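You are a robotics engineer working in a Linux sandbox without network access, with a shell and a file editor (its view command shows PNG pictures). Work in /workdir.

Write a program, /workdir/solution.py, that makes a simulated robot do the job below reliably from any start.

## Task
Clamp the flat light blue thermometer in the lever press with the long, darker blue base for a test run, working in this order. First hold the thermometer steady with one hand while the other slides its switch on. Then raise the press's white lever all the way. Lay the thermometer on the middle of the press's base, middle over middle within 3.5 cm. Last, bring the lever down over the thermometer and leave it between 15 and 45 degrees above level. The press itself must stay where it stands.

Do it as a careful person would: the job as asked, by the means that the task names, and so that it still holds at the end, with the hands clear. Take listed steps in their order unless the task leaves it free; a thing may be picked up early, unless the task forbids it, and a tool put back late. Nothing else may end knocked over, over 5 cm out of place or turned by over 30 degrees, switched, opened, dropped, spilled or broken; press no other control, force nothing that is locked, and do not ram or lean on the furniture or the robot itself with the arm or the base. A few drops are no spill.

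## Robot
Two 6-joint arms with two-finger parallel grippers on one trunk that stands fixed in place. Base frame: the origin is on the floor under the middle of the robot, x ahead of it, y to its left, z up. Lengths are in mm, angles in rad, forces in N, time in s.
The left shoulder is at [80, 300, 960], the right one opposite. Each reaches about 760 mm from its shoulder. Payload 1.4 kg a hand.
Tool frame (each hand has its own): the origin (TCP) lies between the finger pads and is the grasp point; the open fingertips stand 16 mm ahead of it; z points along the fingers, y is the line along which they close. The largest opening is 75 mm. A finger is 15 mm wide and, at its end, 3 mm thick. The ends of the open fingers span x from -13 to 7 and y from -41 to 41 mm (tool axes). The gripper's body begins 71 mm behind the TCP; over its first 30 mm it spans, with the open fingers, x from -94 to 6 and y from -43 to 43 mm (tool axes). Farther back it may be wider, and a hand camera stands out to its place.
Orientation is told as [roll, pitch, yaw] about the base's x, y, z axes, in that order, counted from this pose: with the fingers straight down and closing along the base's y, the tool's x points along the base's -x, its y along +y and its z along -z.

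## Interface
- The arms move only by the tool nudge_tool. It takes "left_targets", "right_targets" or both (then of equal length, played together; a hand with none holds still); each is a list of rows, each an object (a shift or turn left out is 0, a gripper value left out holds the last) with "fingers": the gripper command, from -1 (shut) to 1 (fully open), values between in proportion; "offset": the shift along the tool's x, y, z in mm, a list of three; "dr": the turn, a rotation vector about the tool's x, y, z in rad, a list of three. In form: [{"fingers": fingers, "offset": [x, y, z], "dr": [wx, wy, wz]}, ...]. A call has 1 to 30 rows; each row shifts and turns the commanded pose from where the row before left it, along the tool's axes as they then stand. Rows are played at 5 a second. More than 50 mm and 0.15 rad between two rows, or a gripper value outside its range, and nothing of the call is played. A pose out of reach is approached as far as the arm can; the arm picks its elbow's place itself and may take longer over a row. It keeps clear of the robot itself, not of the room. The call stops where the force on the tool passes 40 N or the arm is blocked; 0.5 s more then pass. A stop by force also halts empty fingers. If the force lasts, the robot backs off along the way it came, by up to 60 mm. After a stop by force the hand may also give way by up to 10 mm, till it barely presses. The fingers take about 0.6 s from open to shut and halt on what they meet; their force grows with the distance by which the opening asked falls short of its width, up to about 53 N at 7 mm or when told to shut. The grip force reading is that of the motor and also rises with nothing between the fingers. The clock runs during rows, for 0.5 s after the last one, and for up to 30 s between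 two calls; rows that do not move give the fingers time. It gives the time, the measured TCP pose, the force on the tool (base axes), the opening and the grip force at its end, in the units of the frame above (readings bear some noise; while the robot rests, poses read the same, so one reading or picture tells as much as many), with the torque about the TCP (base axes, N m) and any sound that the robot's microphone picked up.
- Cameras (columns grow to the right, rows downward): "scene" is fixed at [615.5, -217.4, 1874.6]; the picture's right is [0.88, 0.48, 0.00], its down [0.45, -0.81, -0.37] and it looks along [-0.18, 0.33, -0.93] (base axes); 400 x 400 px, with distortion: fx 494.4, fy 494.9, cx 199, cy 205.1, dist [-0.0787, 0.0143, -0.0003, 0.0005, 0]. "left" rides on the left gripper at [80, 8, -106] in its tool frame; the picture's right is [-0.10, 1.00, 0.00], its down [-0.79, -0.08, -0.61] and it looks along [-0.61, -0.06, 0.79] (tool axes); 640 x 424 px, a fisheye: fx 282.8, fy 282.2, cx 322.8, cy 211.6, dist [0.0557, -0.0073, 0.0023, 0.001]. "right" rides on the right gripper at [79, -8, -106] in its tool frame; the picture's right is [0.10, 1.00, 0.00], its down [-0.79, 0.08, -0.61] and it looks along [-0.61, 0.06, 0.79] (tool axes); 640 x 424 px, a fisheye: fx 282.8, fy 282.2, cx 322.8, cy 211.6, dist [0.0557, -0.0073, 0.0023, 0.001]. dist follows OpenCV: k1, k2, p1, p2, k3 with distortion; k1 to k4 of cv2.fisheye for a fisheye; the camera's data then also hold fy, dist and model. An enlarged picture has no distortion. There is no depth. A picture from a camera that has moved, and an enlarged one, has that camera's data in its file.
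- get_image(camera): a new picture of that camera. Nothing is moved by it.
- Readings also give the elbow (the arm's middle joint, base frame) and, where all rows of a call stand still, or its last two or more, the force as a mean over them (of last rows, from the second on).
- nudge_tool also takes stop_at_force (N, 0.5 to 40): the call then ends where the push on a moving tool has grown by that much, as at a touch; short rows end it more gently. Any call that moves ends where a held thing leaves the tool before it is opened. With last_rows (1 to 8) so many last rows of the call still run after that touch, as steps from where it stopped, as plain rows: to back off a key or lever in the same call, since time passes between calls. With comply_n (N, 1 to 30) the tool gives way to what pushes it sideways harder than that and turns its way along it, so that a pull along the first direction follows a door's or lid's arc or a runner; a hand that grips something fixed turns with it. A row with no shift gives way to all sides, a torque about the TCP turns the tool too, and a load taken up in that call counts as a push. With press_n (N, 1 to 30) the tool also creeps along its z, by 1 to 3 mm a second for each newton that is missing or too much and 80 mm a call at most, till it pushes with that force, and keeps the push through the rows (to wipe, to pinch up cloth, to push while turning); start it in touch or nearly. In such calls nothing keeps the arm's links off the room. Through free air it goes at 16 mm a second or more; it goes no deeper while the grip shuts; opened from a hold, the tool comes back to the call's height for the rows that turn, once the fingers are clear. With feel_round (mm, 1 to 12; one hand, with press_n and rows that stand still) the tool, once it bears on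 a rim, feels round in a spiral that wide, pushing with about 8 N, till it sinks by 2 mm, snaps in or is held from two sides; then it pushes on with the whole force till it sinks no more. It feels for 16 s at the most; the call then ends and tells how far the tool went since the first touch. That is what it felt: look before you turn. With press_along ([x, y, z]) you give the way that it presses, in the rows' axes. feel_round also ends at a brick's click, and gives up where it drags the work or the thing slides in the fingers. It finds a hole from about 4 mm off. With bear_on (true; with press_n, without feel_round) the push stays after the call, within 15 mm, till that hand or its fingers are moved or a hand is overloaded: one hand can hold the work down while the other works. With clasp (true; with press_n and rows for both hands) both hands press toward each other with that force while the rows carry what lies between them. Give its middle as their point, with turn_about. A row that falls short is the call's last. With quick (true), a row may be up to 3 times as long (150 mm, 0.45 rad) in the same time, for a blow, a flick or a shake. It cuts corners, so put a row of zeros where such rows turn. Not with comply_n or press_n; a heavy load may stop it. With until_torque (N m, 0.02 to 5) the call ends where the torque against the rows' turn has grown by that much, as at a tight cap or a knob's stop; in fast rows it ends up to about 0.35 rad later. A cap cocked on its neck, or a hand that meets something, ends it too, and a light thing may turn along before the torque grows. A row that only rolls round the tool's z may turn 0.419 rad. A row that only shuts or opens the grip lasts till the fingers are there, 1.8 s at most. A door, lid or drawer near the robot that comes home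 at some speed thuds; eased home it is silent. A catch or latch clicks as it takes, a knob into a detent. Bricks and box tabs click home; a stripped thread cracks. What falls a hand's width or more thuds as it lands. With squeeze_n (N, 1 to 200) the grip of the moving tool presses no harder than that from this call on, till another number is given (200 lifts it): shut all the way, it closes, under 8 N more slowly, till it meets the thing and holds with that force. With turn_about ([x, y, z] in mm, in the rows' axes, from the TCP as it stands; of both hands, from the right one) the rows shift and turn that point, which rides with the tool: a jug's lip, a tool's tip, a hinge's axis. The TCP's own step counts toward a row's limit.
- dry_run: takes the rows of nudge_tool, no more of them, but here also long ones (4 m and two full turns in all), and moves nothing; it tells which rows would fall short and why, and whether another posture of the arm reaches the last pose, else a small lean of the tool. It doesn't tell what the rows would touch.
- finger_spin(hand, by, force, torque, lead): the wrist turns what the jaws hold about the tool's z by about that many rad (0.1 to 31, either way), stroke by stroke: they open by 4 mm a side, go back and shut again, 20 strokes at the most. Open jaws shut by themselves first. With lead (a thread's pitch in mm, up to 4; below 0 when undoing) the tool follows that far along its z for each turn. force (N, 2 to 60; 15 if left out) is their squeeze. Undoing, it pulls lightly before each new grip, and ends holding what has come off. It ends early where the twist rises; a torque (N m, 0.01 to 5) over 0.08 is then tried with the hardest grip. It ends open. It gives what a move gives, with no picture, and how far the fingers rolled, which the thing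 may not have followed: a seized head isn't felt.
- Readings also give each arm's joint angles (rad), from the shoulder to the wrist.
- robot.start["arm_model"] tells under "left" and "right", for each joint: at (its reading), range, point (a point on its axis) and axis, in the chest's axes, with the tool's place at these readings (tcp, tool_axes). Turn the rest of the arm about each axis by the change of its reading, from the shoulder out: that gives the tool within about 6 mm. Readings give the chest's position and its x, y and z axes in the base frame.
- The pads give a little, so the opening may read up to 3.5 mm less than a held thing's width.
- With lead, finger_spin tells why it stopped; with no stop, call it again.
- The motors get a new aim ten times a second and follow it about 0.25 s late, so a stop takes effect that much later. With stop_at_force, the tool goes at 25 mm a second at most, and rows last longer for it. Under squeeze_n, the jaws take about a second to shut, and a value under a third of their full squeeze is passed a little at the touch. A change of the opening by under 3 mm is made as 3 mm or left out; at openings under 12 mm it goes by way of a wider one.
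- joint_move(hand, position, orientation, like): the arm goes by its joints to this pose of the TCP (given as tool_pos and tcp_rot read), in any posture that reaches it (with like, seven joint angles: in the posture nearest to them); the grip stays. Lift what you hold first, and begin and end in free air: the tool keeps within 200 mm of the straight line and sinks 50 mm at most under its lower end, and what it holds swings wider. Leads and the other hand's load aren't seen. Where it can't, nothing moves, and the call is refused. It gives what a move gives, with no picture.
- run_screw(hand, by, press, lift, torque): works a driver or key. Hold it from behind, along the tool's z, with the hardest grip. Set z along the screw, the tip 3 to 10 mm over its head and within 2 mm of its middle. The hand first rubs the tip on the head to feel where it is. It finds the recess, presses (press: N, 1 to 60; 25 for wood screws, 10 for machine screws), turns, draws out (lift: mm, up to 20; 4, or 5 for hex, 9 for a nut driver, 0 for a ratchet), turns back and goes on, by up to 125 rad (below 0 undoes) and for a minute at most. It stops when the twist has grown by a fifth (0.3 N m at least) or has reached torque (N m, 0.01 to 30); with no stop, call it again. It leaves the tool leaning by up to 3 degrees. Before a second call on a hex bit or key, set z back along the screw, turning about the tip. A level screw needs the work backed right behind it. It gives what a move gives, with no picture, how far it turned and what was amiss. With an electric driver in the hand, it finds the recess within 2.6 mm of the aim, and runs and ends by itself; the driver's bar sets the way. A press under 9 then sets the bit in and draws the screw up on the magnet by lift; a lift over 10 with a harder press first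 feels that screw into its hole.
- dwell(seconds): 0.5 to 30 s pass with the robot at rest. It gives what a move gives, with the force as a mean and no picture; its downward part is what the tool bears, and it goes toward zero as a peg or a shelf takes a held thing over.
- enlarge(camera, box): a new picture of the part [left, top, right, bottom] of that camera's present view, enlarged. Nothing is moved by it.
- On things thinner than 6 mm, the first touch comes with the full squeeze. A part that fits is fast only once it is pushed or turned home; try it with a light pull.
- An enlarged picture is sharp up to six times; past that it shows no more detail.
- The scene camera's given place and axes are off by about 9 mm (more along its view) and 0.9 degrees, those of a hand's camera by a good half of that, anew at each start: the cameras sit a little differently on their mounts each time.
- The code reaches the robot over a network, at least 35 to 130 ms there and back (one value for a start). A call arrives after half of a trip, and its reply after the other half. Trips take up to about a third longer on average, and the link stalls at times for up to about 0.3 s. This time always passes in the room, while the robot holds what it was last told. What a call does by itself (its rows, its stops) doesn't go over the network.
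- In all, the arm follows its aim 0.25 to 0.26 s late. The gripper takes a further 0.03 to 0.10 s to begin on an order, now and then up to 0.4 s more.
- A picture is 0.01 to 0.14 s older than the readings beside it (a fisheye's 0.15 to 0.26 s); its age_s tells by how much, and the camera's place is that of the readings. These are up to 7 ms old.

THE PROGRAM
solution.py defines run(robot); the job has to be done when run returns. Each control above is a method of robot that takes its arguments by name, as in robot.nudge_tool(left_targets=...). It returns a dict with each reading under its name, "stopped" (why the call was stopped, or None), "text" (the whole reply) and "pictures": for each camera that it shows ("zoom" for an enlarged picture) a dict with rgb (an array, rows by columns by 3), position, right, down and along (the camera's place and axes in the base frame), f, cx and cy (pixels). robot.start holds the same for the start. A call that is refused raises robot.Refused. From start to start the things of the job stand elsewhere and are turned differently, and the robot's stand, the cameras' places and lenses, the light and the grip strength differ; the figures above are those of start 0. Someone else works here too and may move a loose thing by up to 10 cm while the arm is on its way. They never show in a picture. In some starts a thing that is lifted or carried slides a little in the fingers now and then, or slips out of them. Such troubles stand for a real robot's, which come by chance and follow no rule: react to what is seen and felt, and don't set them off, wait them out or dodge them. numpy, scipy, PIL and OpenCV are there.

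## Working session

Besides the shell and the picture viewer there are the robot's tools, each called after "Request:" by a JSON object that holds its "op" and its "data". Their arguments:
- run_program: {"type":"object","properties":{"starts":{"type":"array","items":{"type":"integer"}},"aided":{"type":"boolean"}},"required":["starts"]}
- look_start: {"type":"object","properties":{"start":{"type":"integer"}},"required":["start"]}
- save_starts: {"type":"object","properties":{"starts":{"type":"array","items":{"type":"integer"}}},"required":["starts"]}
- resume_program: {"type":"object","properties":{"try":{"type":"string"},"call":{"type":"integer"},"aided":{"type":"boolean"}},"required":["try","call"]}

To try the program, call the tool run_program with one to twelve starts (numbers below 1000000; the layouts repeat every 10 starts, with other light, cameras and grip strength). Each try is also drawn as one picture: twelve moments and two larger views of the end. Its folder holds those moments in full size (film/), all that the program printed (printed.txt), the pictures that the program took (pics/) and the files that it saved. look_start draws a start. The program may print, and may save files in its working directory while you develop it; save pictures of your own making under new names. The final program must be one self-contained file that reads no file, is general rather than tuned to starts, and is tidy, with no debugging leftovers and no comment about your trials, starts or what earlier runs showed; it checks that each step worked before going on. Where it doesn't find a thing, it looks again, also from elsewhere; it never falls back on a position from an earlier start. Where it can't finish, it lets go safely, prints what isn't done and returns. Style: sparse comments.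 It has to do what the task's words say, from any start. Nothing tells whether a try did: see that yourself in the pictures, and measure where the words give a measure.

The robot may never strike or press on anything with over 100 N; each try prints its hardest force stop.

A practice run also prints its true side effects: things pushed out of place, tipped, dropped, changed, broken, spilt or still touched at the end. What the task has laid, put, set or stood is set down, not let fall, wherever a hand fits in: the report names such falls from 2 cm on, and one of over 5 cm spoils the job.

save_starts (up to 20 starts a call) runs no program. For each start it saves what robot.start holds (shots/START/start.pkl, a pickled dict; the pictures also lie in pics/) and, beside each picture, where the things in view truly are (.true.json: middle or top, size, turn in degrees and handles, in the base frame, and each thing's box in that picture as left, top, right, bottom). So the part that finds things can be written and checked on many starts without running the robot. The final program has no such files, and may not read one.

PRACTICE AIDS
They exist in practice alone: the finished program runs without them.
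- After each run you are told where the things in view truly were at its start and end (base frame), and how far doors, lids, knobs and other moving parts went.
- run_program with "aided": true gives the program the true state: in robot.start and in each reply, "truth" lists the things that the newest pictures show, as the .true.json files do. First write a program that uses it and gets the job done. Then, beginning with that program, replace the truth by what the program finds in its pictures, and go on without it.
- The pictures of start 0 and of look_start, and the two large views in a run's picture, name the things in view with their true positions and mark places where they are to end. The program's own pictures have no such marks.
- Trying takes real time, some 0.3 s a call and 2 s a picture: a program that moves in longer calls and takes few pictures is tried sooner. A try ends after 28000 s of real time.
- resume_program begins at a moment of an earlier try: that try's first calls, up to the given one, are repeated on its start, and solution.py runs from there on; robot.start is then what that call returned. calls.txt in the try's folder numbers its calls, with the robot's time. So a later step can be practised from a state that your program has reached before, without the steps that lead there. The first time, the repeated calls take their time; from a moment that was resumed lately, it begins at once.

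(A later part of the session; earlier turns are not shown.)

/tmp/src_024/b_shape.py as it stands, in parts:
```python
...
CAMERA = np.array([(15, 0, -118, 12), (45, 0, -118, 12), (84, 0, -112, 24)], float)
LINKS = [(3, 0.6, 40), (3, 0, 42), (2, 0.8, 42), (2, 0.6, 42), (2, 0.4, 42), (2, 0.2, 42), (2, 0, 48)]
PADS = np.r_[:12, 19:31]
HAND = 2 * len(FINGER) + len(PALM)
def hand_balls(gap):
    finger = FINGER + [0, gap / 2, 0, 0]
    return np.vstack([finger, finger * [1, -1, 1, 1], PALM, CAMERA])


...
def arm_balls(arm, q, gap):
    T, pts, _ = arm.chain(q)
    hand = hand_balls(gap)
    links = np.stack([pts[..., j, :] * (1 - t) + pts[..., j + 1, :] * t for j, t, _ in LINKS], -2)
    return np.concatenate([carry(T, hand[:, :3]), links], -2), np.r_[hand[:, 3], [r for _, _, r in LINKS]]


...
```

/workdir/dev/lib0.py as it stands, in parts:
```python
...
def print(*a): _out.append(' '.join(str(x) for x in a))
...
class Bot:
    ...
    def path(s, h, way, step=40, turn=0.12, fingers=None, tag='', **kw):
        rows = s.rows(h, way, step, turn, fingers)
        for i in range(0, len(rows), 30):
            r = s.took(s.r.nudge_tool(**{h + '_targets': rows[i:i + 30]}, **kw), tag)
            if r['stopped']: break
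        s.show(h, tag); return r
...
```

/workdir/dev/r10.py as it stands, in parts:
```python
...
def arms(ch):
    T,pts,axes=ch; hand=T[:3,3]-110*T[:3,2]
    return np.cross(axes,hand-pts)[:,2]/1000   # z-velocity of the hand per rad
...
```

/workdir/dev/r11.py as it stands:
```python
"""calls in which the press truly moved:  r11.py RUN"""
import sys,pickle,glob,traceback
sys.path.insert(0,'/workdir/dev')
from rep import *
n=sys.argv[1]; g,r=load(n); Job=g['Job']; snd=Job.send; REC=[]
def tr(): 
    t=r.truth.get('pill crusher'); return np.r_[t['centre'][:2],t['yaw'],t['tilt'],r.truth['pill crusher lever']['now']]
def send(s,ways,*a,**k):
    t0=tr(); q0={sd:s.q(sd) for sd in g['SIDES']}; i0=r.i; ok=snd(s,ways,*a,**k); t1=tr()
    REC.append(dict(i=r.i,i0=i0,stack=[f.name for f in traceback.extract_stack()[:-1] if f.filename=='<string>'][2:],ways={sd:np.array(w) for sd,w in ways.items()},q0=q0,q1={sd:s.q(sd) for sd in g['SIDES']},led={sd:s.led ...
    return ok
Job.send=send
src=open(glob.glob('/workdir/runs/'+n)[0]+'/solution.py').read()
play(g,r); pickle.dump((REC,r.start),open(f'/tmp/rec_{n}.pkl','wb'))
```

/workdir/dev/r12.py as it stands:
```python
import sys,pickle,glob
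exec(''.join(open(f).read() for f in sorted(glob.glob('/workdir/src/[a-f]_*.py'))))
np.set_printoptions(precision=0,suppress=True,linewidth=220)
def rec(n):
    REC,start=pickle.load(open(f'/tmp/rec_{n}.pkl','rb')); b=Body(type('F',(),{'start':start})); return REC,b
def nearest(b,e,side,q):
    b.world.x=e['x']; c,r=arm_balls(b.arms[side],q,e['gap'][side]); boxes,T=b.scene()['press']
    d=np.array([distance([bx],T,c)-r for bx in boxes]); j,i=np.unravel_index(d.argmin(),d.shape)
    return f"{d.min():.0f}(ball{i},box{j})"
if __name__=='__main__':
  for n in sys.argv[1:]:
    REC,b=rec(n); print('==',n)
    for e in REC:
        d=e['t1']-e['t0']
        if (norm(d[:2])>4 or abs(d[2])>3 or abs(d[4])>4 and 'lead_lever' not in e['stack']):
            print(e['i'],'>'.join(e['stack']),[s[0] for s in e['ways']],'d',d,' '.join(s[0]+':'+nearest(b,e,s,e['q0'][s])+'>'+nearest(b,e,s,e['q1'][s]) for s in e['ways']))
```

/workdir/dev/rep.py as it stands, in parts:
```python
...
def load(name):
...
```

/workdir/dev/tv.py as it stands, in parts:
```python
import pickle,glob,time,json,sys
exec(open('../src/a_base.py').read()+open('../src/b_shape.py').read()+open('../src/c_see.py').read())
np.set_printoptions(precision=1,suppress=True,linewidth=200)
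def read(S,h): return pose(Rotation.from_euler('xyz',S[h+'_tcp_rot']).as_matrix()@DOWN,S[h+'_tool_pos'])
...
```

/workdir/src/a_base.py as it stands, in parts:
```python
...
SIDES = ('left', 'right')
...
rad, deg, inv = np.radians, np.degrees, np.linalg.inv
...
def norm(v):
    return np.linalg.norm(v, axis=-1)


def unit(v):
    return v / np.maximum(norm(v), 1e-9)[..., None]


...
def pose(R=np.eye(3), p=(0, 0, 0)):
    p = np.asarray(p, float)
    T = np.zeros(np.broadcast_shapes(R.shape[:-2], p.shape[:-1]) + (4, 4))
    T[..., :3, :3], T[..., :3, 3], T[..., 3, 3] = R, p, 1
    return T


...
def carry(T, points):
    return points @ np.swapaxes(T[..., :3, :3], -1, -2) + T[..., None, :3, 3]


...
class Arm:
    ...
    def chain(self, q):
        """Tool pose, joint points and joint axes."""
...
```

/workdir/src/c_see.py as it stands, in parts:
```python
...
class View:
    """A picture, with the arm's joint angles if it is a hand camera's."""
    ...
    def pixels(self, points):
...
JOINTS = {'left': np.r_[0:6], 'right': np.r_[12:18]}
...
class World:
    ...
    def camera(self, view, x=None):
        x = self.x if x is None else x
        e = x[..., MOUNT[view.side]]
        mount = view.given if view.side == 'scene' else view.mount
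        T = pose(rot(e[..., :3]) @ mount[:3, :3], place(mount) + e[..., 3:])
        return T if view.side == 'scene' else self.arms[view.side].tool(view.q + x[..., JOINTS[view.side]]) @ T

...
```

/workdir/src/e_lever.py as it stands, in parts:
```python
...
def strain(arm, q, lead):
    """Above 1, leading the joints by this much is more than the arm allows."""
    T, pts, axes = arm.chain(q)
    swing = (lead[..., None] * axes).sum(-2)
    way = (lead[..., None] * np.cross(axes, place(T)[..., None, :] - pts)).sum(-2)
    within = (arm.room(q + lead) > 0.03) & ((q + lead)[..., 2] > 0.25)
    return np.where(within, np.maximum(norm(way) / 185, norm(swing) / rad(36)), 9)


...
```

```bash
cd /workdir; cat dev/mos.py; ls runs/025_start200/pics | head -40 | tr '\n' ' '; ls runs/025_start200/film; sed -n 66,72p runs/025_start200/calls.txt | cut -c1-150; grep -n "see 7[0-9]\|see 6[0-9]\|approach\|hold\|grip" runs/025_start200/out.txt | head -12 | cut -c1-200
```

```text
import sys, glob, pickle, cv2, numpy as np
# mos.py RUNPREFIX cams [indices]
run = sorted(glob.glob(f'/workdir/runs/{sys.argv[1]}*'))[-1]
fs = [f for f in sorted(glob.glob(run + '/pics/*.png'))[3:] if any(c in f.split('/')[-1] for c in sys.argv[2].split(','))]
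print(len(fs), [f.split('/')[-1][:-4] for f in fs])
if len(sys.argv) > 3: fs = [fs[int(i)] for i in sys.argv[3].split(',')]
ims = []
for f in fs:
    im = cv2.imread(f); s = 400 / im.shape[0]; im = cv2.resize(im, None, fx=s, fy=s, interpolation=cv2.INTER_AREA)
    cv2.putText(im, f.split('/')[-1][:-4], (5, 20), 0, .6, (0, 255, 255), 2); ims.append(im)
rows = [[]]
for im in ims:
    if sum(i.shape[1] for i in rows[-1]) + im.shape[1] > 1620: rows.append([])
    rows[-1].append(im)
rows = [np.hstack(r) for r in rows]; W = max(r.shape[1] for r in rows)
cv2.imwrite('/tmp/a.png', np.vstack([np.pad(r, ((0, 0), (0, W - r.shape[1]), (0, 0))) for r in rows]))
000_left.json 000_left.png 000_right.json 000_right.png 000_scene.json 000_scene.png 004_scene.json 004_scene.png 005_zoom.json 005_zoom.png 006_scene.json 006_scene.png 007_zoom.json 007_zoom.png 008_scene.json 008_scene.png 010_left.json 010_left.png 014_right.json 014_right.png 017_zoom.json 017_zoom.png 021_right.json 021_right.png 024_right.json 024_right.png 031_left.json 031_left.png 033_left.json 033_left.png 066_zoom.json 066_zoom.png 070_left.json 070_left.png 072_left.json 072_left.png 073_zoom.json 073_zoom.png 085_right.json 085_right.png 00_0s.png
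01_13s.png
02_52s.png
03_74s.png
04_111s.png
05_139s.png
06_179s.png
07_236s.png
08_305s.png
09_378s.png
10_470s.png
11_536s.png
66 115.2 s nudge_tool
67 116.8 s nudge_tool
68 123.5 s nudge_tool
69 125.0 s nudge_tool
70 125.1 s get_image
71 128.0 s nudge_tool
72 128.7 s nudge_tool
20:  approach right True
21:  hold [-67.6  -5.8  15.2 -68.3  -6.3  16.8] [1.0, -0.5, 20.4] |T th 591 -47 891 y-90 t0 sw0.0 pr 572 123 910 y-22 t0 L-0.0
24:  approach left True
25:  grip 23.2 |T th 591 -47 891 y-90 t0 sw0.0 pr 572 123 910 y-22 t0 L0.0
33:  see 60 left press False (0.21, 40) moved [0. 0. 0.] [ 0. -0. -0.] at [589.5 148.7 877.1] -24.2 j19.8
34:  approach left False
35:  see 61 scene press True (0.94, 150) moved [-0.  -0.1  0. ] [ 0. -0.  0.] at [589.5 148.7 877. ] -24.2 j19.9
36:  hold [-54.4  14.5  14.1 -54.7  16.1  15.2] [0.9, -0.6, 28.5] |T th 591 -47 891 y-90 t0 sw0.0 pr 570 122 910 y-23 t0 L20.7
37:  see 70 right press False (0.46, 26) moved [-0.  0. -0.] [-0. -0.  0.] at [589.5 148.7 877. ] -24.2 j19.9
38:  approach right False
39:  grip 10.1 |T th 591 -47 891 y-90 t0 sw0.0 pr 569 121 910 y-23 t0 L17.1
60:  approach right True
```

```bash
cd /workdir; head -32 runs/025_start200/out.txt | grep -v '^  n\|STROKE' | cut -c1-150; python - <<'E'
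import cv2,numpy as np,glob
d='/workdir/runs/025_start200/'
fs=['pics/070_left.png','pics/072_left.png','pics/085_right.png','film/05_139s.png']
ims=[cv2.imread(d+f) for f in fs]; ims=[cv2.resize(i,(640,int(640*i.shape[0]/i.shape[1]))) for i in ims]; H=max(i.shape[0] for i in ims)
ims=[np.pad(i,((0,H-i.shape[0]),(0,0),(0,0))) for i in ims]
cv2.imwrite('/tmp/a.png',np.vstack([np.hstack(ims[:2])[:424],np.hstack(ims[2:])]))
E
```

```text
  see 0 left finge True (0.94, 73) 
  see 0 right finge True (0.91, 71) 
  see 5 scene press True (0.93, 174) moved [ 3.4 -7.9 16.4] [1.2 0.1 1.4] at [585.3 124.1 893.1] -22.6 j-0.4
  see 5 scene press True (0.86, 165) moved [ 3.4 -7.9 16.4] [ 0.7 -0.1  1.3] at [591.9 149.6 896.3] -23.0 j-0.7
  see 5 scene press True (0.92, 172) moved [-0.   0.1 -0. ] [0.3 0.  0.1] at [591.9 149.5 894.6] -23.0 j-0.5
  see 7 scene therm True (0.81, 107) moved [ 1.  -0.6 -0.5] [ 0.1 -0.  -1. ] at [608.  -21.7 893.9] -1.0 j-0.5
  see 7 scene therm True (0.92, 121) moved [ 1.1 -0.4 -1.2] [ 0.1 -0.6 -1.1] at [607.3 -21.3 893.2] -1.3 j-0.4
  see 10 left press True (0.89, 163) moved [-13.1 -39.2 -26.4] [-2.2  4.   0.7] at [588.5 122.5 886.6] -22.3 j-0.4
  see 10 left press False (0.0, 0) moved [0. 0. 0.] [0. 0. 0.] at [591.6 149.8 893.7] -23.1 j-0.4
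  see 10 left press True (0.89, 163) moved [ 0.   0.  -0.1] [ 0. -0. -0.] at [588.2 122.5 886.4] -22.3 j-0.2
  see 13 right press True (0.87, 144) moved [-12.7 -11.5 -26.2] [-3.5  0.9  4.2] at [582.2 129.7 884.7] -18.3 j-0.2
  see 13 right press True (0.87, 144) moved [-12.6 -11.6 -26.4] [-3.7  0.7  4.1] at [590.9 124.3 885.2] -20.9 j-0.2
  see 13 right press True (0.88, 146) moved [ 0.   0.  -0.1] [ 0.  -0.1 -0. ] at [590.7 124.1 885. ] -20.9 j-0.2
  see 15 scene therm True (0.86, 114) moved [-0.2  0.  -0.5] [0.  0.  0.2] at [607.1 -21.5 884.8] -1.1 j-0.1
  see 15 scene therm True (0.91, 120) moved [ 0.1  0.1 -0.6] [ 0.  -0.2 -0. ] at [607.3 -21.3 884.1] -1.3 j-0.1
SURVEY |T th 591 -47 891 y-90 t0 sw0.0 pr 572 123 910 y-22 t0 L-0.0
  see 18 right press True (0.89, 101) moved [-6.3  3.4  2.3] [-0.  -0.4  0.6] at [588.8 125.5 886.8] -20.6 j0.1
  see 20 right press True (0.72, 71) moved [ 2.8 -1.   2.2] [-0.  -0.7 -0.3] at [588.5 125.6 887.1] -20.6 j0.1
  approach right True
  hold [-67.6  -5.8  15.2 -68.3  -6.3  16.8] [1.0, -0.5, 20.4] |T th 591 -47 891 y-90 t0 sw0.0 pr 572 123 910 y-22 t0 L-0.0
  see 26 left press True (0.8, 127) moved [ 4.6  2.7 -3.9] [ 0.1  0.4 -0.5] at [591.6 124.8 878.3] -21.5 j0.1
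  see 28 left press True (0.72, 114) moved [ 2.4 -0.6  1.4] [ 0.2 -0.2 -0. ] at [592.1 124.3 877.4] -21.5 j0.1
  approach left True
  grip 23.2 |T th 591 -47 891 y-90 t0 sw0.0 pr 572 123 910 y-22 t0 L0.0
  see 55 scene press True (0.91, 156) moved [-11.3  21.7   0.2] [-0.1  0.1 -2.8] at [589.5 148.8 877.3] -24.2 j19.7
  see 55 scene press False (0.0, 0) moved [-0.  0.  0.] [-0.  0.  0.] at [592.1 124.3 877.4] -21.5 j19.7
  see 55 scene press True (0.95, 163) moved [ 0.  -0.1  0.2] [-0. -0.  0.] at [589.5 148.7 877.1] -24.2 j19.8
  END 19.83 |T th 591 -47 891 y-90 t0 sw0.0 pr 570 122 910 y-23 t0 L20.8
  see 58 left press False (0.19, 43) moved [ 0. -0.  0.] [ 0. -0. -0.] at [589.5 148.7 877.1] -24.2 j19.8
```

View /tmp/a.png

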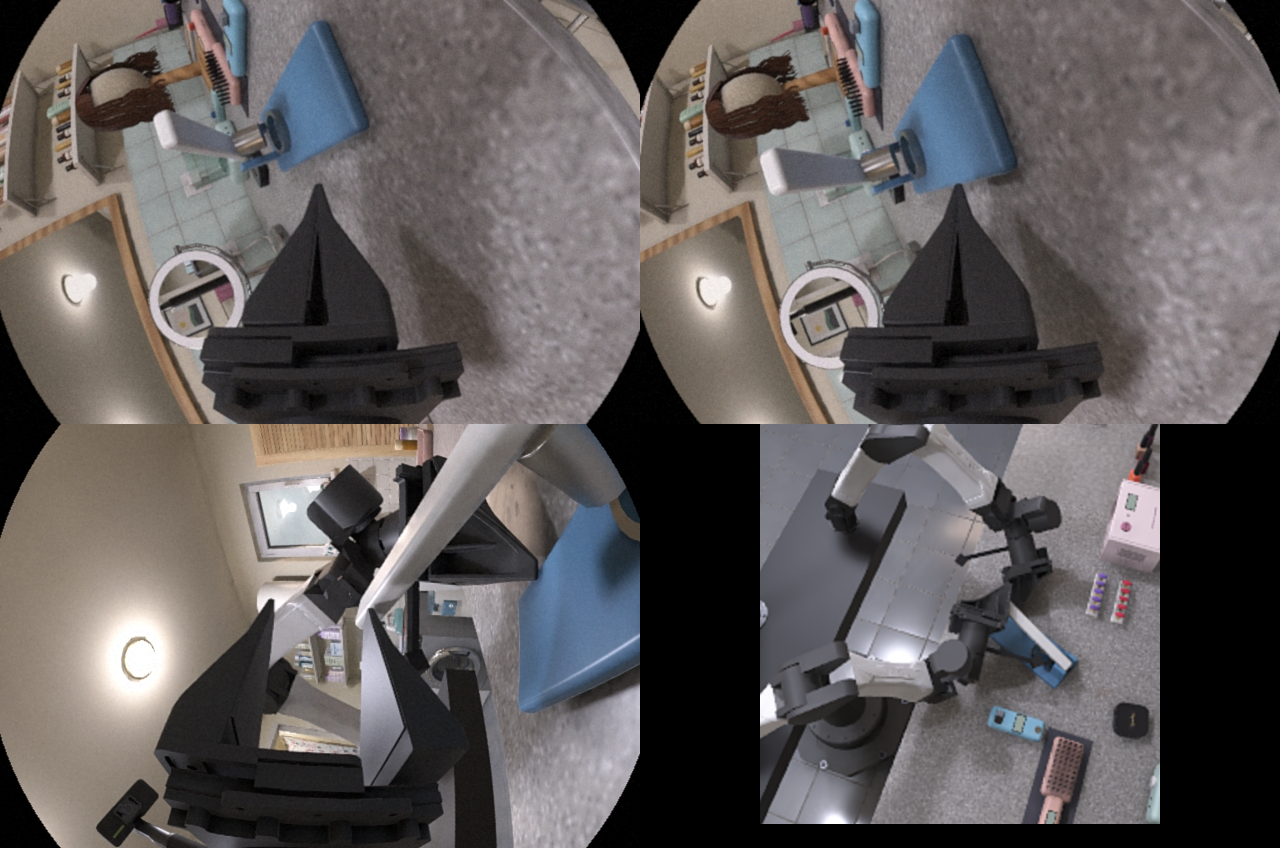

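```bash
cd /workdir; cat > dev/r13.py <<'E'
import sys; sys.path.insert(0,'/workdir/dev')
from r12 import *
REC,b=rec(sys.argv[1]); lo,hi=map(int,sys.argv[2].split(','))
for e in REC:
    if lo<=e['i']<=hi:
        B={s:arm_balls(b.arms[s],e['q1'][s],e['gap'][s]) for s in SIDES}
        D=norm(B['left'][0][:,None]-B['right'][0])-B['left'][1][:,None]-B['right'][1]; i,j=np.unravel_index(D.argmin(),D.shape)
        print(e['i'],e['stack'][-2:],f'gap {D.min():.0f} L{i} R{j}',' '.join(f"{s[0]} q{deg(e['q1'][s])} ft{np.array(e['ft'][s])}" for s in SIDES))
E
python dev/r13.py 025_start202 157,164; python dev/r13.py 025_start205 87,93;python dev/r13.py 025_start205 176,178; ls runs/025_start202/film runs/025_start205/film | tr '\n' ' '; awk '$1>=178&&$1<=186' runs/025_start202/calls.txt | tr '\n' ' '; grep -n get_image runs/025_start202/calls.txt | sed -n 17,24p | tr '\n' ' '
```

```text
157 ['line', 'follow'] gap 146 L36 R52 l q[  0. -15.  93.  78.  -0.  -0.] ft[ 1. -0.  2.] r q[ 48.  58.  37.  53.  21. -86.] ft[-4. -6.  0.]
158 ['stroke', 'hold_down'] gap 144 L36 R52 l q[  0. -15.  93.  78.  -0.  -0.] ft[ 1. -0.  1.] r q[ 49.  58.  36.  54.  20. -86.] ft[ 0.  0. 20.]
159 ['travel', 'follow'] gap 51 L19 R48 l q[-5.  5. 79. 52. 31. 27.] ft[-12.   7.  -3.] r q[ 47.  58.  35.  54.  19. -86.] ft[ 1. -2. 21.]
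161 ['travel', 'follow'] gap 50 L19 R48 l q[-7.  8. 77. 48. 30. 25.] ft[-9. 12.  8.] r q[ 45.  58.  35.  54.  19. -86.] ft[ 4. -2. 22.]
163 ['line', 'follow'] gap 49 L19 R48 l q[-8. 10. 76. 45. 30. 23.] ft[-15.  15.  10.] r q[ 43.  58.  35.  53.  19. -86.] ft[ 6. -5. 24.]
164 ['approach', 'settle'] gap 50 L19 R48 l q[-8. 12. 76. 44. 30. 22.] ft[-11.  15.  12.] r q[ 42.  58.  36.  53.  19. -87.] ft[ 6. -5. 23.]
87 ['travel', 'fingers'] gap 171 L37 R52 l q[  0. -15.  89.  81.   0.   0.] ft[ 2. -0.  2.] r q[ 45.  57.  32.  62.  26. -76.] ft[-0. -1. 20.]
88 ['travel', 'follow'] gap 53 L20 R48 l q[-11.   3.  85.  32.  27.  36.] ft[-7.  7.  1.] r q[ 43.  56.  32.  61.  25. -76.] ft[-1. -2. 21.]
90 ['travel', 'follow'] gap 52 L20 R48 l q[-13.   7.  81.  30.  26.  34.] ft[-15.  13.   3.] r q[ 41.  57.  32.  61.  23. -76.] ft[ 2. -2. 22.]
92 ['line', 'follow'] gap 53 L20 R48 l q[-14.  11.  77.  29.  26.  33.] ft[-22.  15.   7.] r q[ 38.  57.  31.  60.  23. -76.] ft[ 4. -5. 22.]
93 ['approach', 'settle'] gap 53 L20 R48 l q[-15.  12.  77.  27.  25.  33.] ft[-19.  15.   8.] r q[ 38.  57.  32.  59.  23. -77.] ft[ 6. -5. 23.]
176 ['stroke', 'lead_lever'] gap 22 L51 R51 l q[-11.  18.  77.  13.  43.  19.] ft[ 2. 14. 14.] r q[ 41.  52.  41.  48.  11. 107.] ft[ 2. -9. 19.]
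177 ['stroke', 'lead_lever'] gap 18 L51 R51 l q[-11.  18.  77.  13.  43.  19.] ft[ 2. 14. 16.] r q[ 41.  52.  42.  48.  10. 107.] ft[ 2. -9. 18.]
178 ['stroke', 'lead_lever'] gap 24 L51 R51 l q[-11.  18.  77.  13.  43.  19.] ft[ 3. 13. 14.] r q[ 41.  53.  42.  49.  10. 107.] ft[  2. -10.  19.]
runs/025_start202/film: 00_0s.png 01_7s.png 02_49s.png 03_65s.png 04_82s.png 05_102s.png 06_148s.png 07_189s.png 08_224s.png 09_286s.png 10_338s.png 11_398s.png  runs/025_start205/film: 00_0s.png 01_14s.png 02_47s.png 03_73s.png 04_96s.png 05_111s.png 06_145s.png 07_173s.png 08_218s.png 09_272s.png 10_313s.png 11_383s.png 178 338.5 s nudge_tool 179 338.5 s get_image 180 339.7 s nudge_tool 181 339.7 s get_image 182 340.9 s nudge_tool 183 341.8 s nudge_tool 184 342.5 s nudge_tool 185 343.5 s nudge_tool 186 345.9 s nudge_tool 114:114 208.3 s get_image 134:134 255.7 s get_image 136:136 257.1 s get_image 148:148 286.5 s get_image 150:150 287.7 s get_image 160:160 298.4 s get_image 162:162 299.7 s get_image 179:179 338.5 s get_image 
```

```bash
cd /workdir; cat > dev/r14.py <<'E'
import sys; sys.path.insert(0,'/workdir/dev')
from r12 import *
for n,calls in (('025_start202',(159,163,189)),('025_start205',(30,88,92))):
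  REC,b=rec(n)
  for e in REC:
    if e['i'] in calls:
        T,pts,ax=b.arms['right'].chain(e['q1']['right']); link=unit(pts[4]-pts[3]); F=pose(np.array([link,ax[3],ax[4]]).T,pts[4])
        c,r=arm_balls(b.arms['left'],e['q1']['left'],e['gap']['left'])
        print(e['i'],'link,n,tilt:',carry(inv(F),c[[0,2,19,21]]).round().tolist())
print(b.arms['right'].lengths,b.arms['right'].wrist)
E
python dev/r14.py; cat > dev/ov.py <<'E'
"""overlay of the ball model on a run's pictures: ov.py RUN call,call.. (pictures taken at these program calls)"""
import sys; sys.path.insert(0,'/workdir/dev')
from r12 import *
n=sys.argv[1]; REC,b=rec(n); L=[e for e in pickle.load(open(f'/workdir/runs/{n}/log.pkl','rb')) if e[0]!='see']
ims=[]
for i in map(int,sys.argv[2].split(',')):
    e=[e for e in REC if e['i']<=i][-1]; b.world.x=e['x']; (name,pic),=[(k,p) for k,p in L[i][2]['pictures'].items()][:1]
    v=View(pic,name,b.arms[name],e['q1'][name]-b.world.x[JOINTS[name]]) if name in SIDES else View(pic)
    k=800/pic['rgb'].shape[1]; im=cv2.resize((255*(np.asarray(pic['rgb'])[...,::-1]/255.)**.6).astype('u1'),None,fx=k,fy=k,interpolation=cv2.INTER_CUBIC)
    for s in SIDES:
        if s==name: continue
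        c,r=arm_balls(b.arms[s],e['q1'][s],e['gap'][s]); c=carry(inv(b.world.camera(v)),c)
        for j,(cc,rr) in enumerate(zip(c,r)):
            if j<38 or cc[2]<10: continue
            u=unit(np.cross(cc,[0,1,0.01])); w=unit(np.cross(cc,u)); a=np.linspace(0,6.3,30)[:,None]
            cv2.polylines(im,[(k*v.pixels(cc+rr*(np.cos(a)*u+np.sin(a)*w))).astype('i4')],True,(0,255,255) if j>51 else (0,255,0),1)
    ims.append(im[:560])
H=max(i.shape[0] for i in ims); ims=[np.pad(i,((0,H-i.shape[0]),(0,0),(0,0))) for i in ims]
if len(ims)%2: ims.append(0*ims[0])
cv2.imwrite('/tmp/a.png',np.vstack([np.hstack(ims[i:i+2]) for i in range(0,len(ims),2)]))
E
python - <<'E'
import pickle
for n in ('025_start200','025_start202'):
  L=[e for e in pickle.load(open(f'/workdir/runs/{n}/log.pkl','rb')) if e[0]!='see']
  print([(i,e[1]['camera'][0]) for i,e in enumerate(L) if e[0]=='get_image'][:30])
E
```

```text
159 link,n,tilt: [[54.0, 27.0, -127.0], [45.0, 20.0, -133.0], [26.0, 28.0, -85.0], [17.0, 21.0, -91.0]]
163 link,n,tilt: [[55.0, 30.0, -125.0], [46.0, 24.0, -131.0], [27.0, 29.0, -83.0], [18.0, 22.0, -90.0]]
189 link,n,tilt: [[56.0, 36.0, -124.0], [48.0, 29.0, -131.0], [28.0, 34.0, -83.0], [20.0, 26.0, -89.0]]
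30 link,n,tilt: [[48.0, -181.0, -35.0], [37.0, -188.0, -34.0], [31.0, -149.0, 1.0], [20.0, -157.0, 2.0]]
88 link,n,tilt: [[41.0, 20.0, -137.0], [29.0, 15.0, -139.0], [31.0, 23.0, -89.0], [20.0, 18.0, -91.0]]
92 link,n,tilt: [[44.0, 20.0, -138.0], [32.0, 16.0, -140.0], [32.0, 20.0, -89.0], [20.0, 15.0, -92.0]]
[ 20. 264. 252.  74.] [ -44.    0. -166.]
[(4, 's'), (6, 's'), (8, 's'), (10, 'l'), (13, 'r'), (18, 'r'), (20, 'r'), (26, 'l'), (28, 'l'), (58, 'l'), (60, 'l'), (70, 'r'), (89, 's'), (98, 'l'), (100, 'l'), (102, 'l'), (106, 'r'), (111, 'r'), (113, 'r'), (120, 'l'), (122, 'l'), (142, 'l'), (144, 'l'), (152, 'r'), (154, 'r'), (177, 'r'), (179, 'r'), (187, 'l'), (189, 'l'), (219, 's')]
[(4, 's'), (6, 's'), (8, 's'), (10, 'l'), (13, 'r'), (18, 'r'), (20, 'r'), (30, 'l'), (32, 'l'), (65, 'l'), (67, 'l'), (75, 'r'), (77, 'r'), (99, 'r'), (101, 'r'), (112, 'l'), (114, 'l'), (134, 'r'), (136, 'r'), (148, 'r'), (150, 'r'), (160, 'l'), (162, 'l'), (179, 'r'), (181, 'r'), (188, 'l'), (190, 'l'), (207, 'r'), (209, 'r')]
```

```bash
cd /workdir; python dev/ov.py 025_start200 70,4,122,179
```

```text
(no output)
```

View /tmp/a.png

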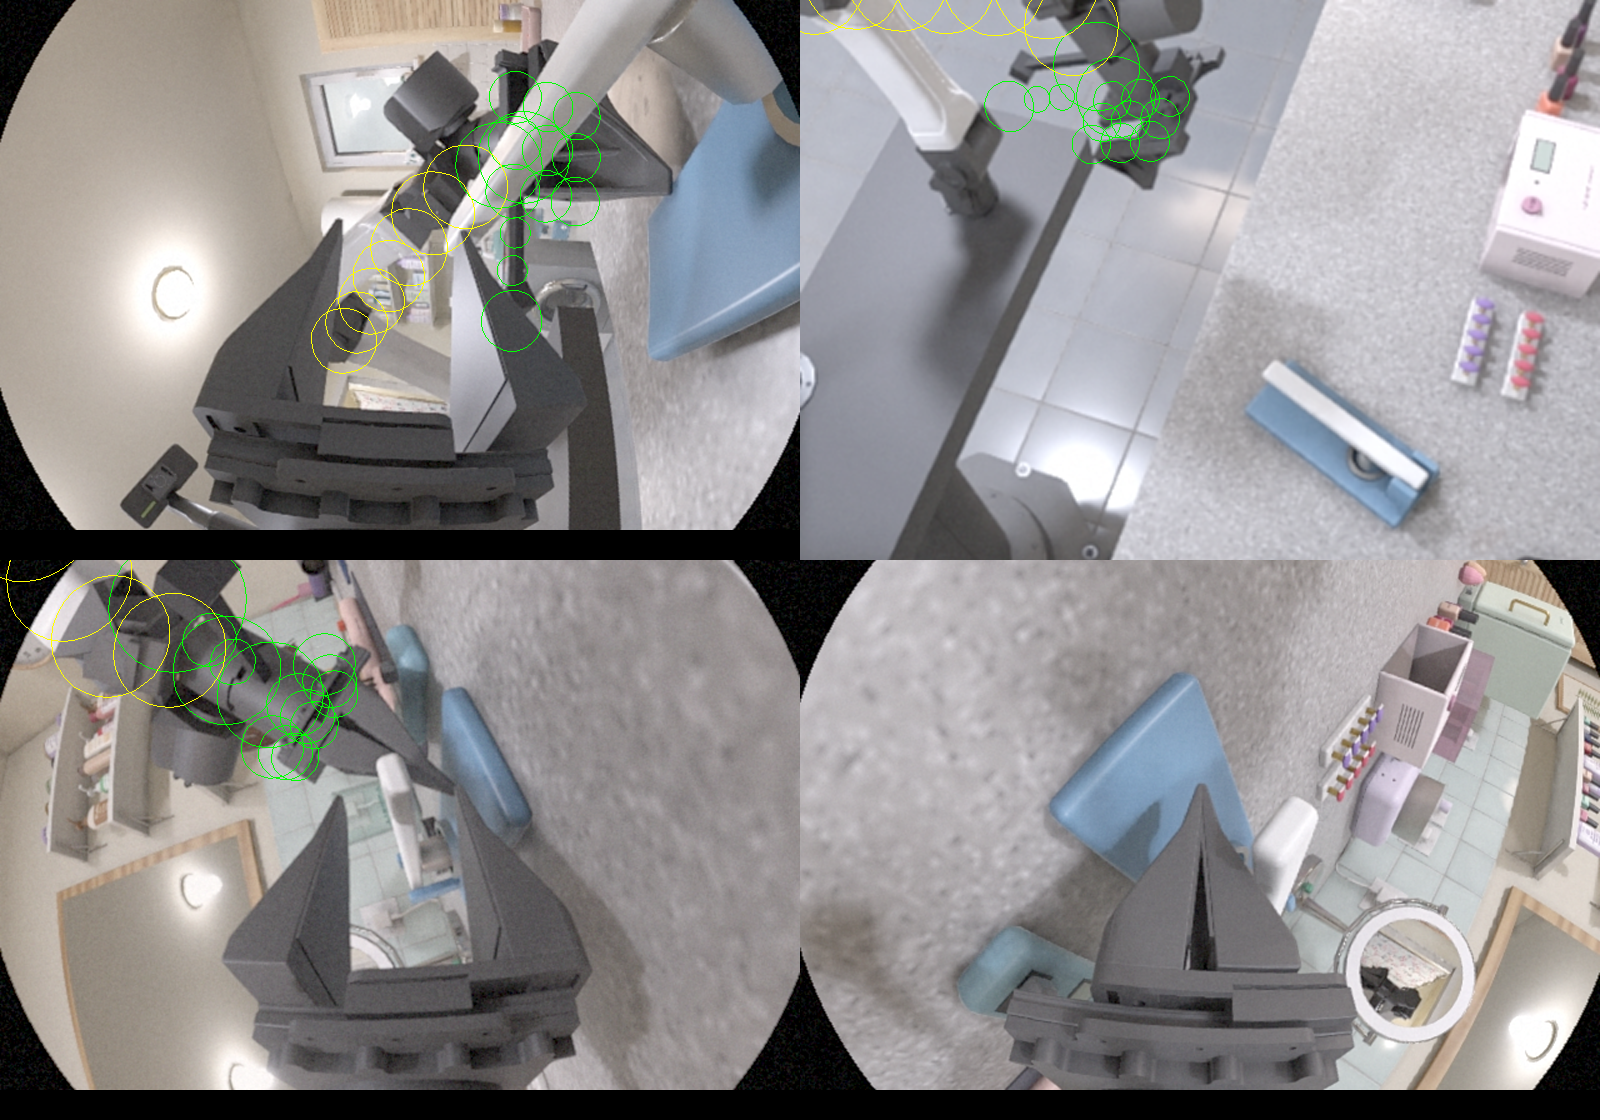

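```bash
cd /workdir; python - <<'E'
def sub(f,a,b,n=1):
    s=open(f).read(); assert s.count(a)>=1,(f,a); open(f,'w').write(s.replace(a,b) if n==0 else s.replace(a,b,n))
B='src/b_shape.py'
sub(B,"LINKS = [(3, 0.6, 40), (3, 0, 42), (2, 0.8, 42), (2, 0.6, 42), (2, 0.4, 42), (2, 0.2, 42), (2, 0, 48)]\n",
"""# Balls on the arm: link, share of its length, height over it, radius.
LINKS = [(3, 1, 65, 38), (3, 0.5, 30, 36), (3, 0, 0, 42), (2, 0.8, 12, 36), (2, 0.6, 23, 36), (2, 0.4, 35, 36),
         (2, 0.2, 46, 38), (2, 0, 15, 50)]
""")
sub(B,"""    T, pts, _ = arm.chain(q)
    hand = hand_balls(gap)
    links = np.stack([pts[..., j, :] * (1 - t) + pts[..., j + 1, :] * t for j, t, _ in LINKS], -2)
    return np.concatenate([carry(T, hand[:, :3]), links], -2), np.r_[hand[:, 3], [r for _, _, r in LINKS]]
""","""    T, pts, axes = arm.chain(q)
    hand, (j, share, height, radii) = hand_balls(gap), map(np.array, zip(*LINKS))
    link = pts[..., j + 1, :] - pts[..., j, :]
    links = pts[..., j, :] + share[:, None] * link + height[:, None] * np.cross(unit(link), axes[..., j, :])
    return np.concatenate([carry(T, hand[:, :3]), links], -2), np.r_[hand[:, 3], radii]
""")
import pickle
for n in ('025_start208','025_start201'):
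  L=[e for e in pickle.load(open(f'/workdir/runs/{n}/log.pkl','rb')) if e[0]!='see']
  print([(i,e[1]['camera'][0]) for i,e in enumerate(L) if e[0]=='get_image'][5:22])
E
python dev/ov.py 025_start202 32,77,114,162
```

```text
[(18, 'r'), (20, 'r'), (31, 'l'), (33, 'l'), (67, 'r'), (69, 'r'), (74, 'l'), (107, 'r'), (109, 'r'), (116, 'l'), (118, 'l'), (152, 'r'), (154, 'r'), (163, 'l'), (165, 'l')]
[(18, 'r'), (20, 'r'), (27, 'l'), (29, 'l'), (58, 'r'), (60, 'r'), (69, 'l'), (71, 'l'), (84, 'l'), (86, 'l'), (93, 'r'), (95, 'r'), (115, 'r'), (117, 'r'), (124, 'l'), (126, 'l'), (148, 'l')]
```

View /tmp/a.png

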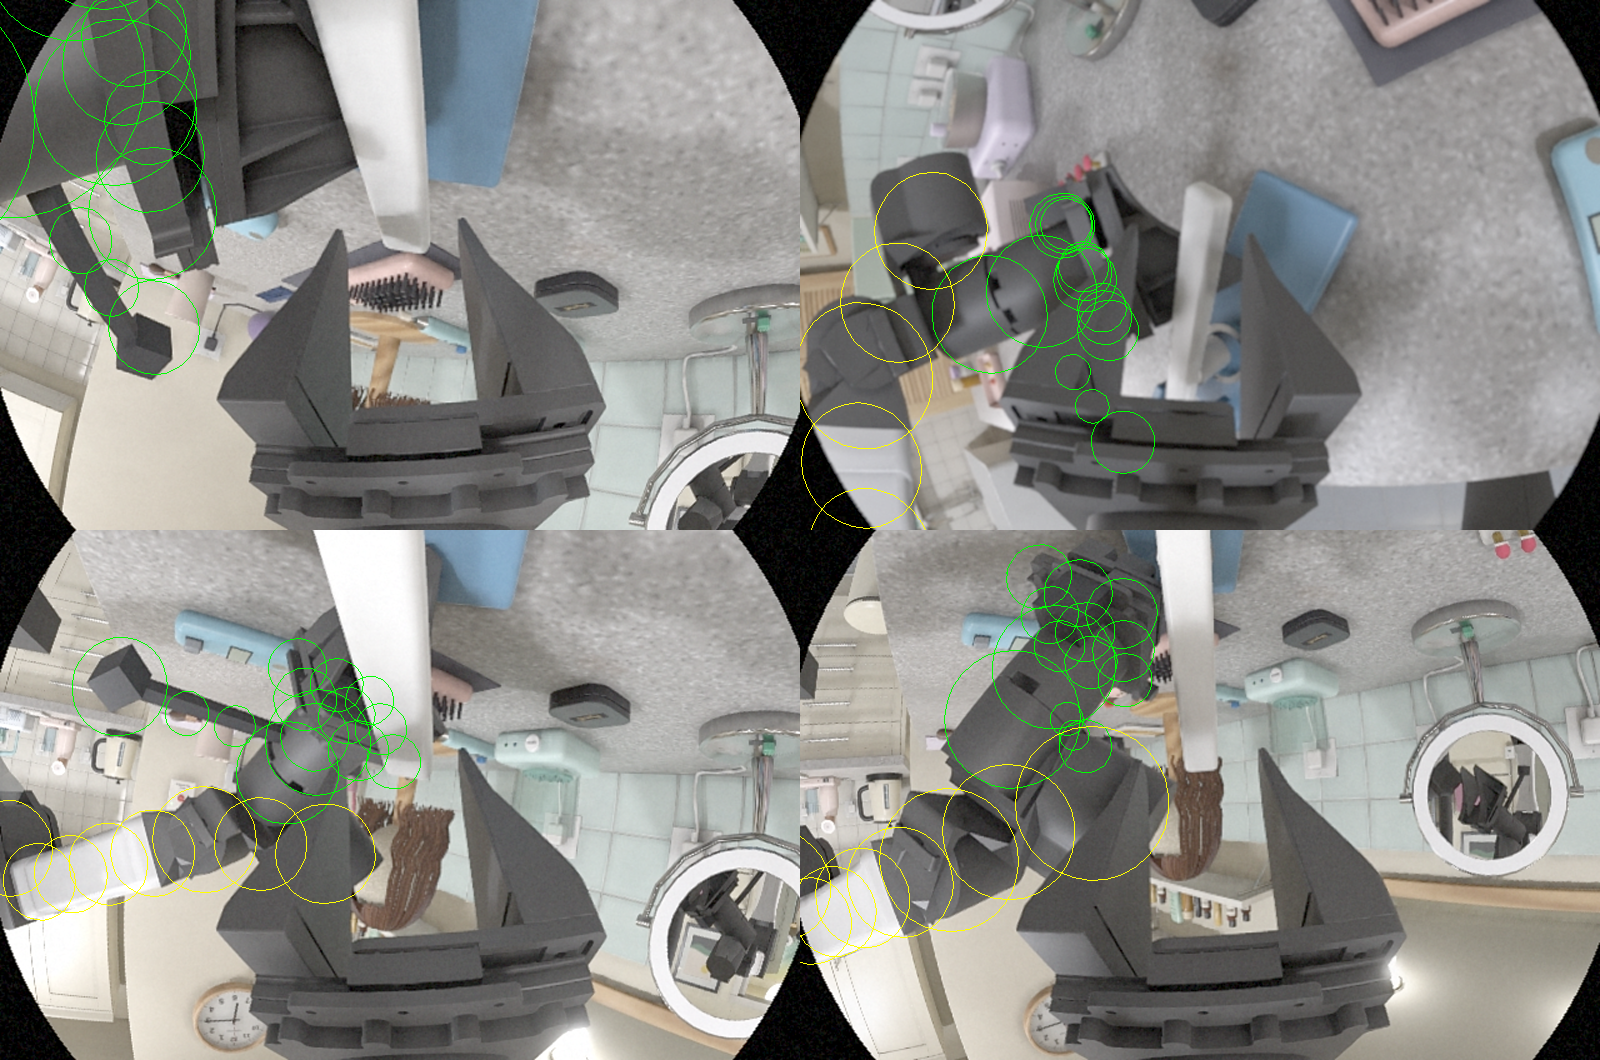

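```bash
cd /workdir; sed -i 's/LINKS = \[(3, 1, 65, 38)/LINKS = [(3, 1, 67, 40)/' src/b_shape.py; grep -c "meet the other" runs/01[5-7]*/out.txt runs/025*/out.txt | grep -v ':0'; export OMP_NUM_THREADS=1; ls runs | grep 017_ | xargs -P2 -n1 python dev/r11.py 2>&1 | tail -1; cat > dev/r15.py <<'E'
import sys; sys.path.insert(0,'/workdir/dev')
from r12 import *
rows=[]
for f in sorted(glob.glob('/tmp/rec_0*.pkl')):
    n=f[9:-4]; REC,b=rec(n); msg={int(l.split()[1]) for l in open(f'/workdir/runs/{n}/out.txt') if 'meet the other' in l}
    for e in REC:
        def gap(ql,qr):
            A,B=arm_balls(b.arms['left'],ql-e['x'][JOINTS['left']],e['gap']['left']),arm_balls(b.arms['right'],qr-e['x'][JOINTS['right']],e['gap']['right'])
            D=norm(A[0][:,None]-B[0])-A[1][:,None]-B[1]; i,j=np.unravel_index(D.argmin(),D.shape); return f'{D.min():.0f}({i},{j})',D.min()
        aim={s:(e['ways'][s][-1] if s in e['ways'] else e['led'][s]) for s in SIDES}
        g=[gap(e['q1']['left'],e['q1']['right']),gap(aim['left'],aim['right']),gap(aim['left'],e['q1']['right']),gap(e['q1']['left'],aim['right'])]
        rows.append((e['i'] in msg,n,e['i'],e['stack'][-1],''.join(s[0] for s in e['ways']),g))
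for m,n,i,st,w,g in rows:
    if m: print('MSG',n,i,st,w,'act',g[0][0],'cmd',g[1][0],'Lcmd',g[2][0],'Rcmd',g[3][0])
for k in range(4):
    seen=set();out=[]
    for m,n,i,st,w,g in sorted([r for r in rows if not r[0] and (k<2 or 'lr'[k-2] in r[4])],key=lambda r:r[5][k][1]):
        if (n,i//40) not in seen and len(out)<7: seen.add((n,i//40)); out.append(f'{n[-3:]}:{st[:5]}:{g[k][0]}')
    print(['act','cmd','Lcmd','Rcmd'][k],*out)
E
python dev/r15.py
```

```text
runs/017_start200/out.txt:2
runs/017_start202/out.txt:4
runs/017_start205/out.txt:2
runs/025_start205/out.txt:7
Not done: raising the lever, laying the thermometer on the base, lowering the lever (the left hand was held up on its way).Traceback (most recent call last):
  File "/workdir/dev/r15.py", line 12, in <module>
    rows.append((e['i'] in msg,n,e['i'],e['stack'][-1],''.join(s[0] for s in e['ways']),g))
                                        ~~~~~~~~~~^^^^
IndexError: list index out of range
```

```bash
cd /workdir; sed -i "s/e\['stack'\]\[-1\],''/(['']+e['stack'])[-1],''/" dev/r15.py; python dev/r15.py
```

```text
MSG 017_start200 260 follow l act 5(34,52) cmd 42(27,52) Lcmd 46(24,52) Rcmd -1(34,52)
MSG 017_start200 261 follow l act 5(34,52) cmd 42(27,52) Lcmd 46(24,52) Rcmd -1(34,52)
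MSG 017_start202 172 let_go r act 9(34,52) cmd 2(34,52) Lcmd 5(34,52) Rcmd 6(34,52)
MSG 017_start202 173 follow r act 8(34,52) cmd -3(38,52) Lcmd 5(34,52) Rcmd 0(38,52)
MSG 017_start202 335 lead_lever lr act 73(38,28) cmd 41(58,19) Lcmd 69(56,19) Rcmd 47(57,20)
MSG 017_start202 337 follow r act 59(55,20) cmd 85(56,19) Lcmd 53(56,19) Rcmd 84(38,22)
MSG 017_start205 121 let_go l act -31(52,51) cmd -27(52,51) Lcmd -34(52,51) Rcmd -24(52,51)
MSG 017_start205 122 follow l act -31(52,51) cmd -14(52,51) Lcmd -8(52,51) Rcmd -24(52,51)
MSG 025_start205 177 lead_lever rl act -0(35,52) cmd -1(38,52) Lcmd -34(44,52) Rcmd 46(51,52)
MSG 025_start205 178 lead_lever rl act -2(38,52) cmd 22(31,52) Lcmd -2(38,52) Rcmd 22(31,52)
MSG 025_start205 180 follow l act -1(34,52) cmd 7(32,52) Lcmd 7(32,52) Rcmd -0(34,52)
MSG 025_start205 181 follow l act -1(34,52) cmd 115(24,51) Lcmd 114(24,51) Rcmd -0(34,52)
MSG 025_start205 182 follow l act -9(32,52) cmd 114(24,51) Lcmd 75(24,51) Rcmd 4(33,52)
MSG 025_start205 183 let_go r act -9(32,52) cmd -9(32,52) Lcmd -9(32,52) Rcmd -9(32,52)
MSG 025_start205 184 follow r act -9(32,52) cmd 12(36,52) Lcmd -9(32,52) Rcmd 12(36,52)
act 205:follo:-33(52,51) 205:follo:-33(52,51) 201:lead_:-24(51,52) 202:follo:-21(51,52) 203:follo:-19(52,0) 203:follo:-18(52,1) 205:let_g:-14(30,52)
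cmd 205:follo:-36(30,52) 205:finge:-11(34,52) 202:follo:-5(51,16) 203:follo:1(18,51) 207:follo:4(18,51) 200:let_g:5(44,52) 208:follo:5(24,18)
Lcmd 205:follo:-43(33,52) 202:settl:-39(33,52) 205:lead_:-37(44,52) 200:settl:-26(54,52) 202:follo:-25(19,52) 202:follo:-21(51,52) 205:follo:-18(29,38)
Rcmd 205:follo:-32(52,51) 205:follo:-32(30,52) 203:settl:-31(52,1) 203:settl:-30(52,1) 207:follo:-9(52,17) 201:lead_:-8(0,10) 201:lead_:-4(23,8)
```

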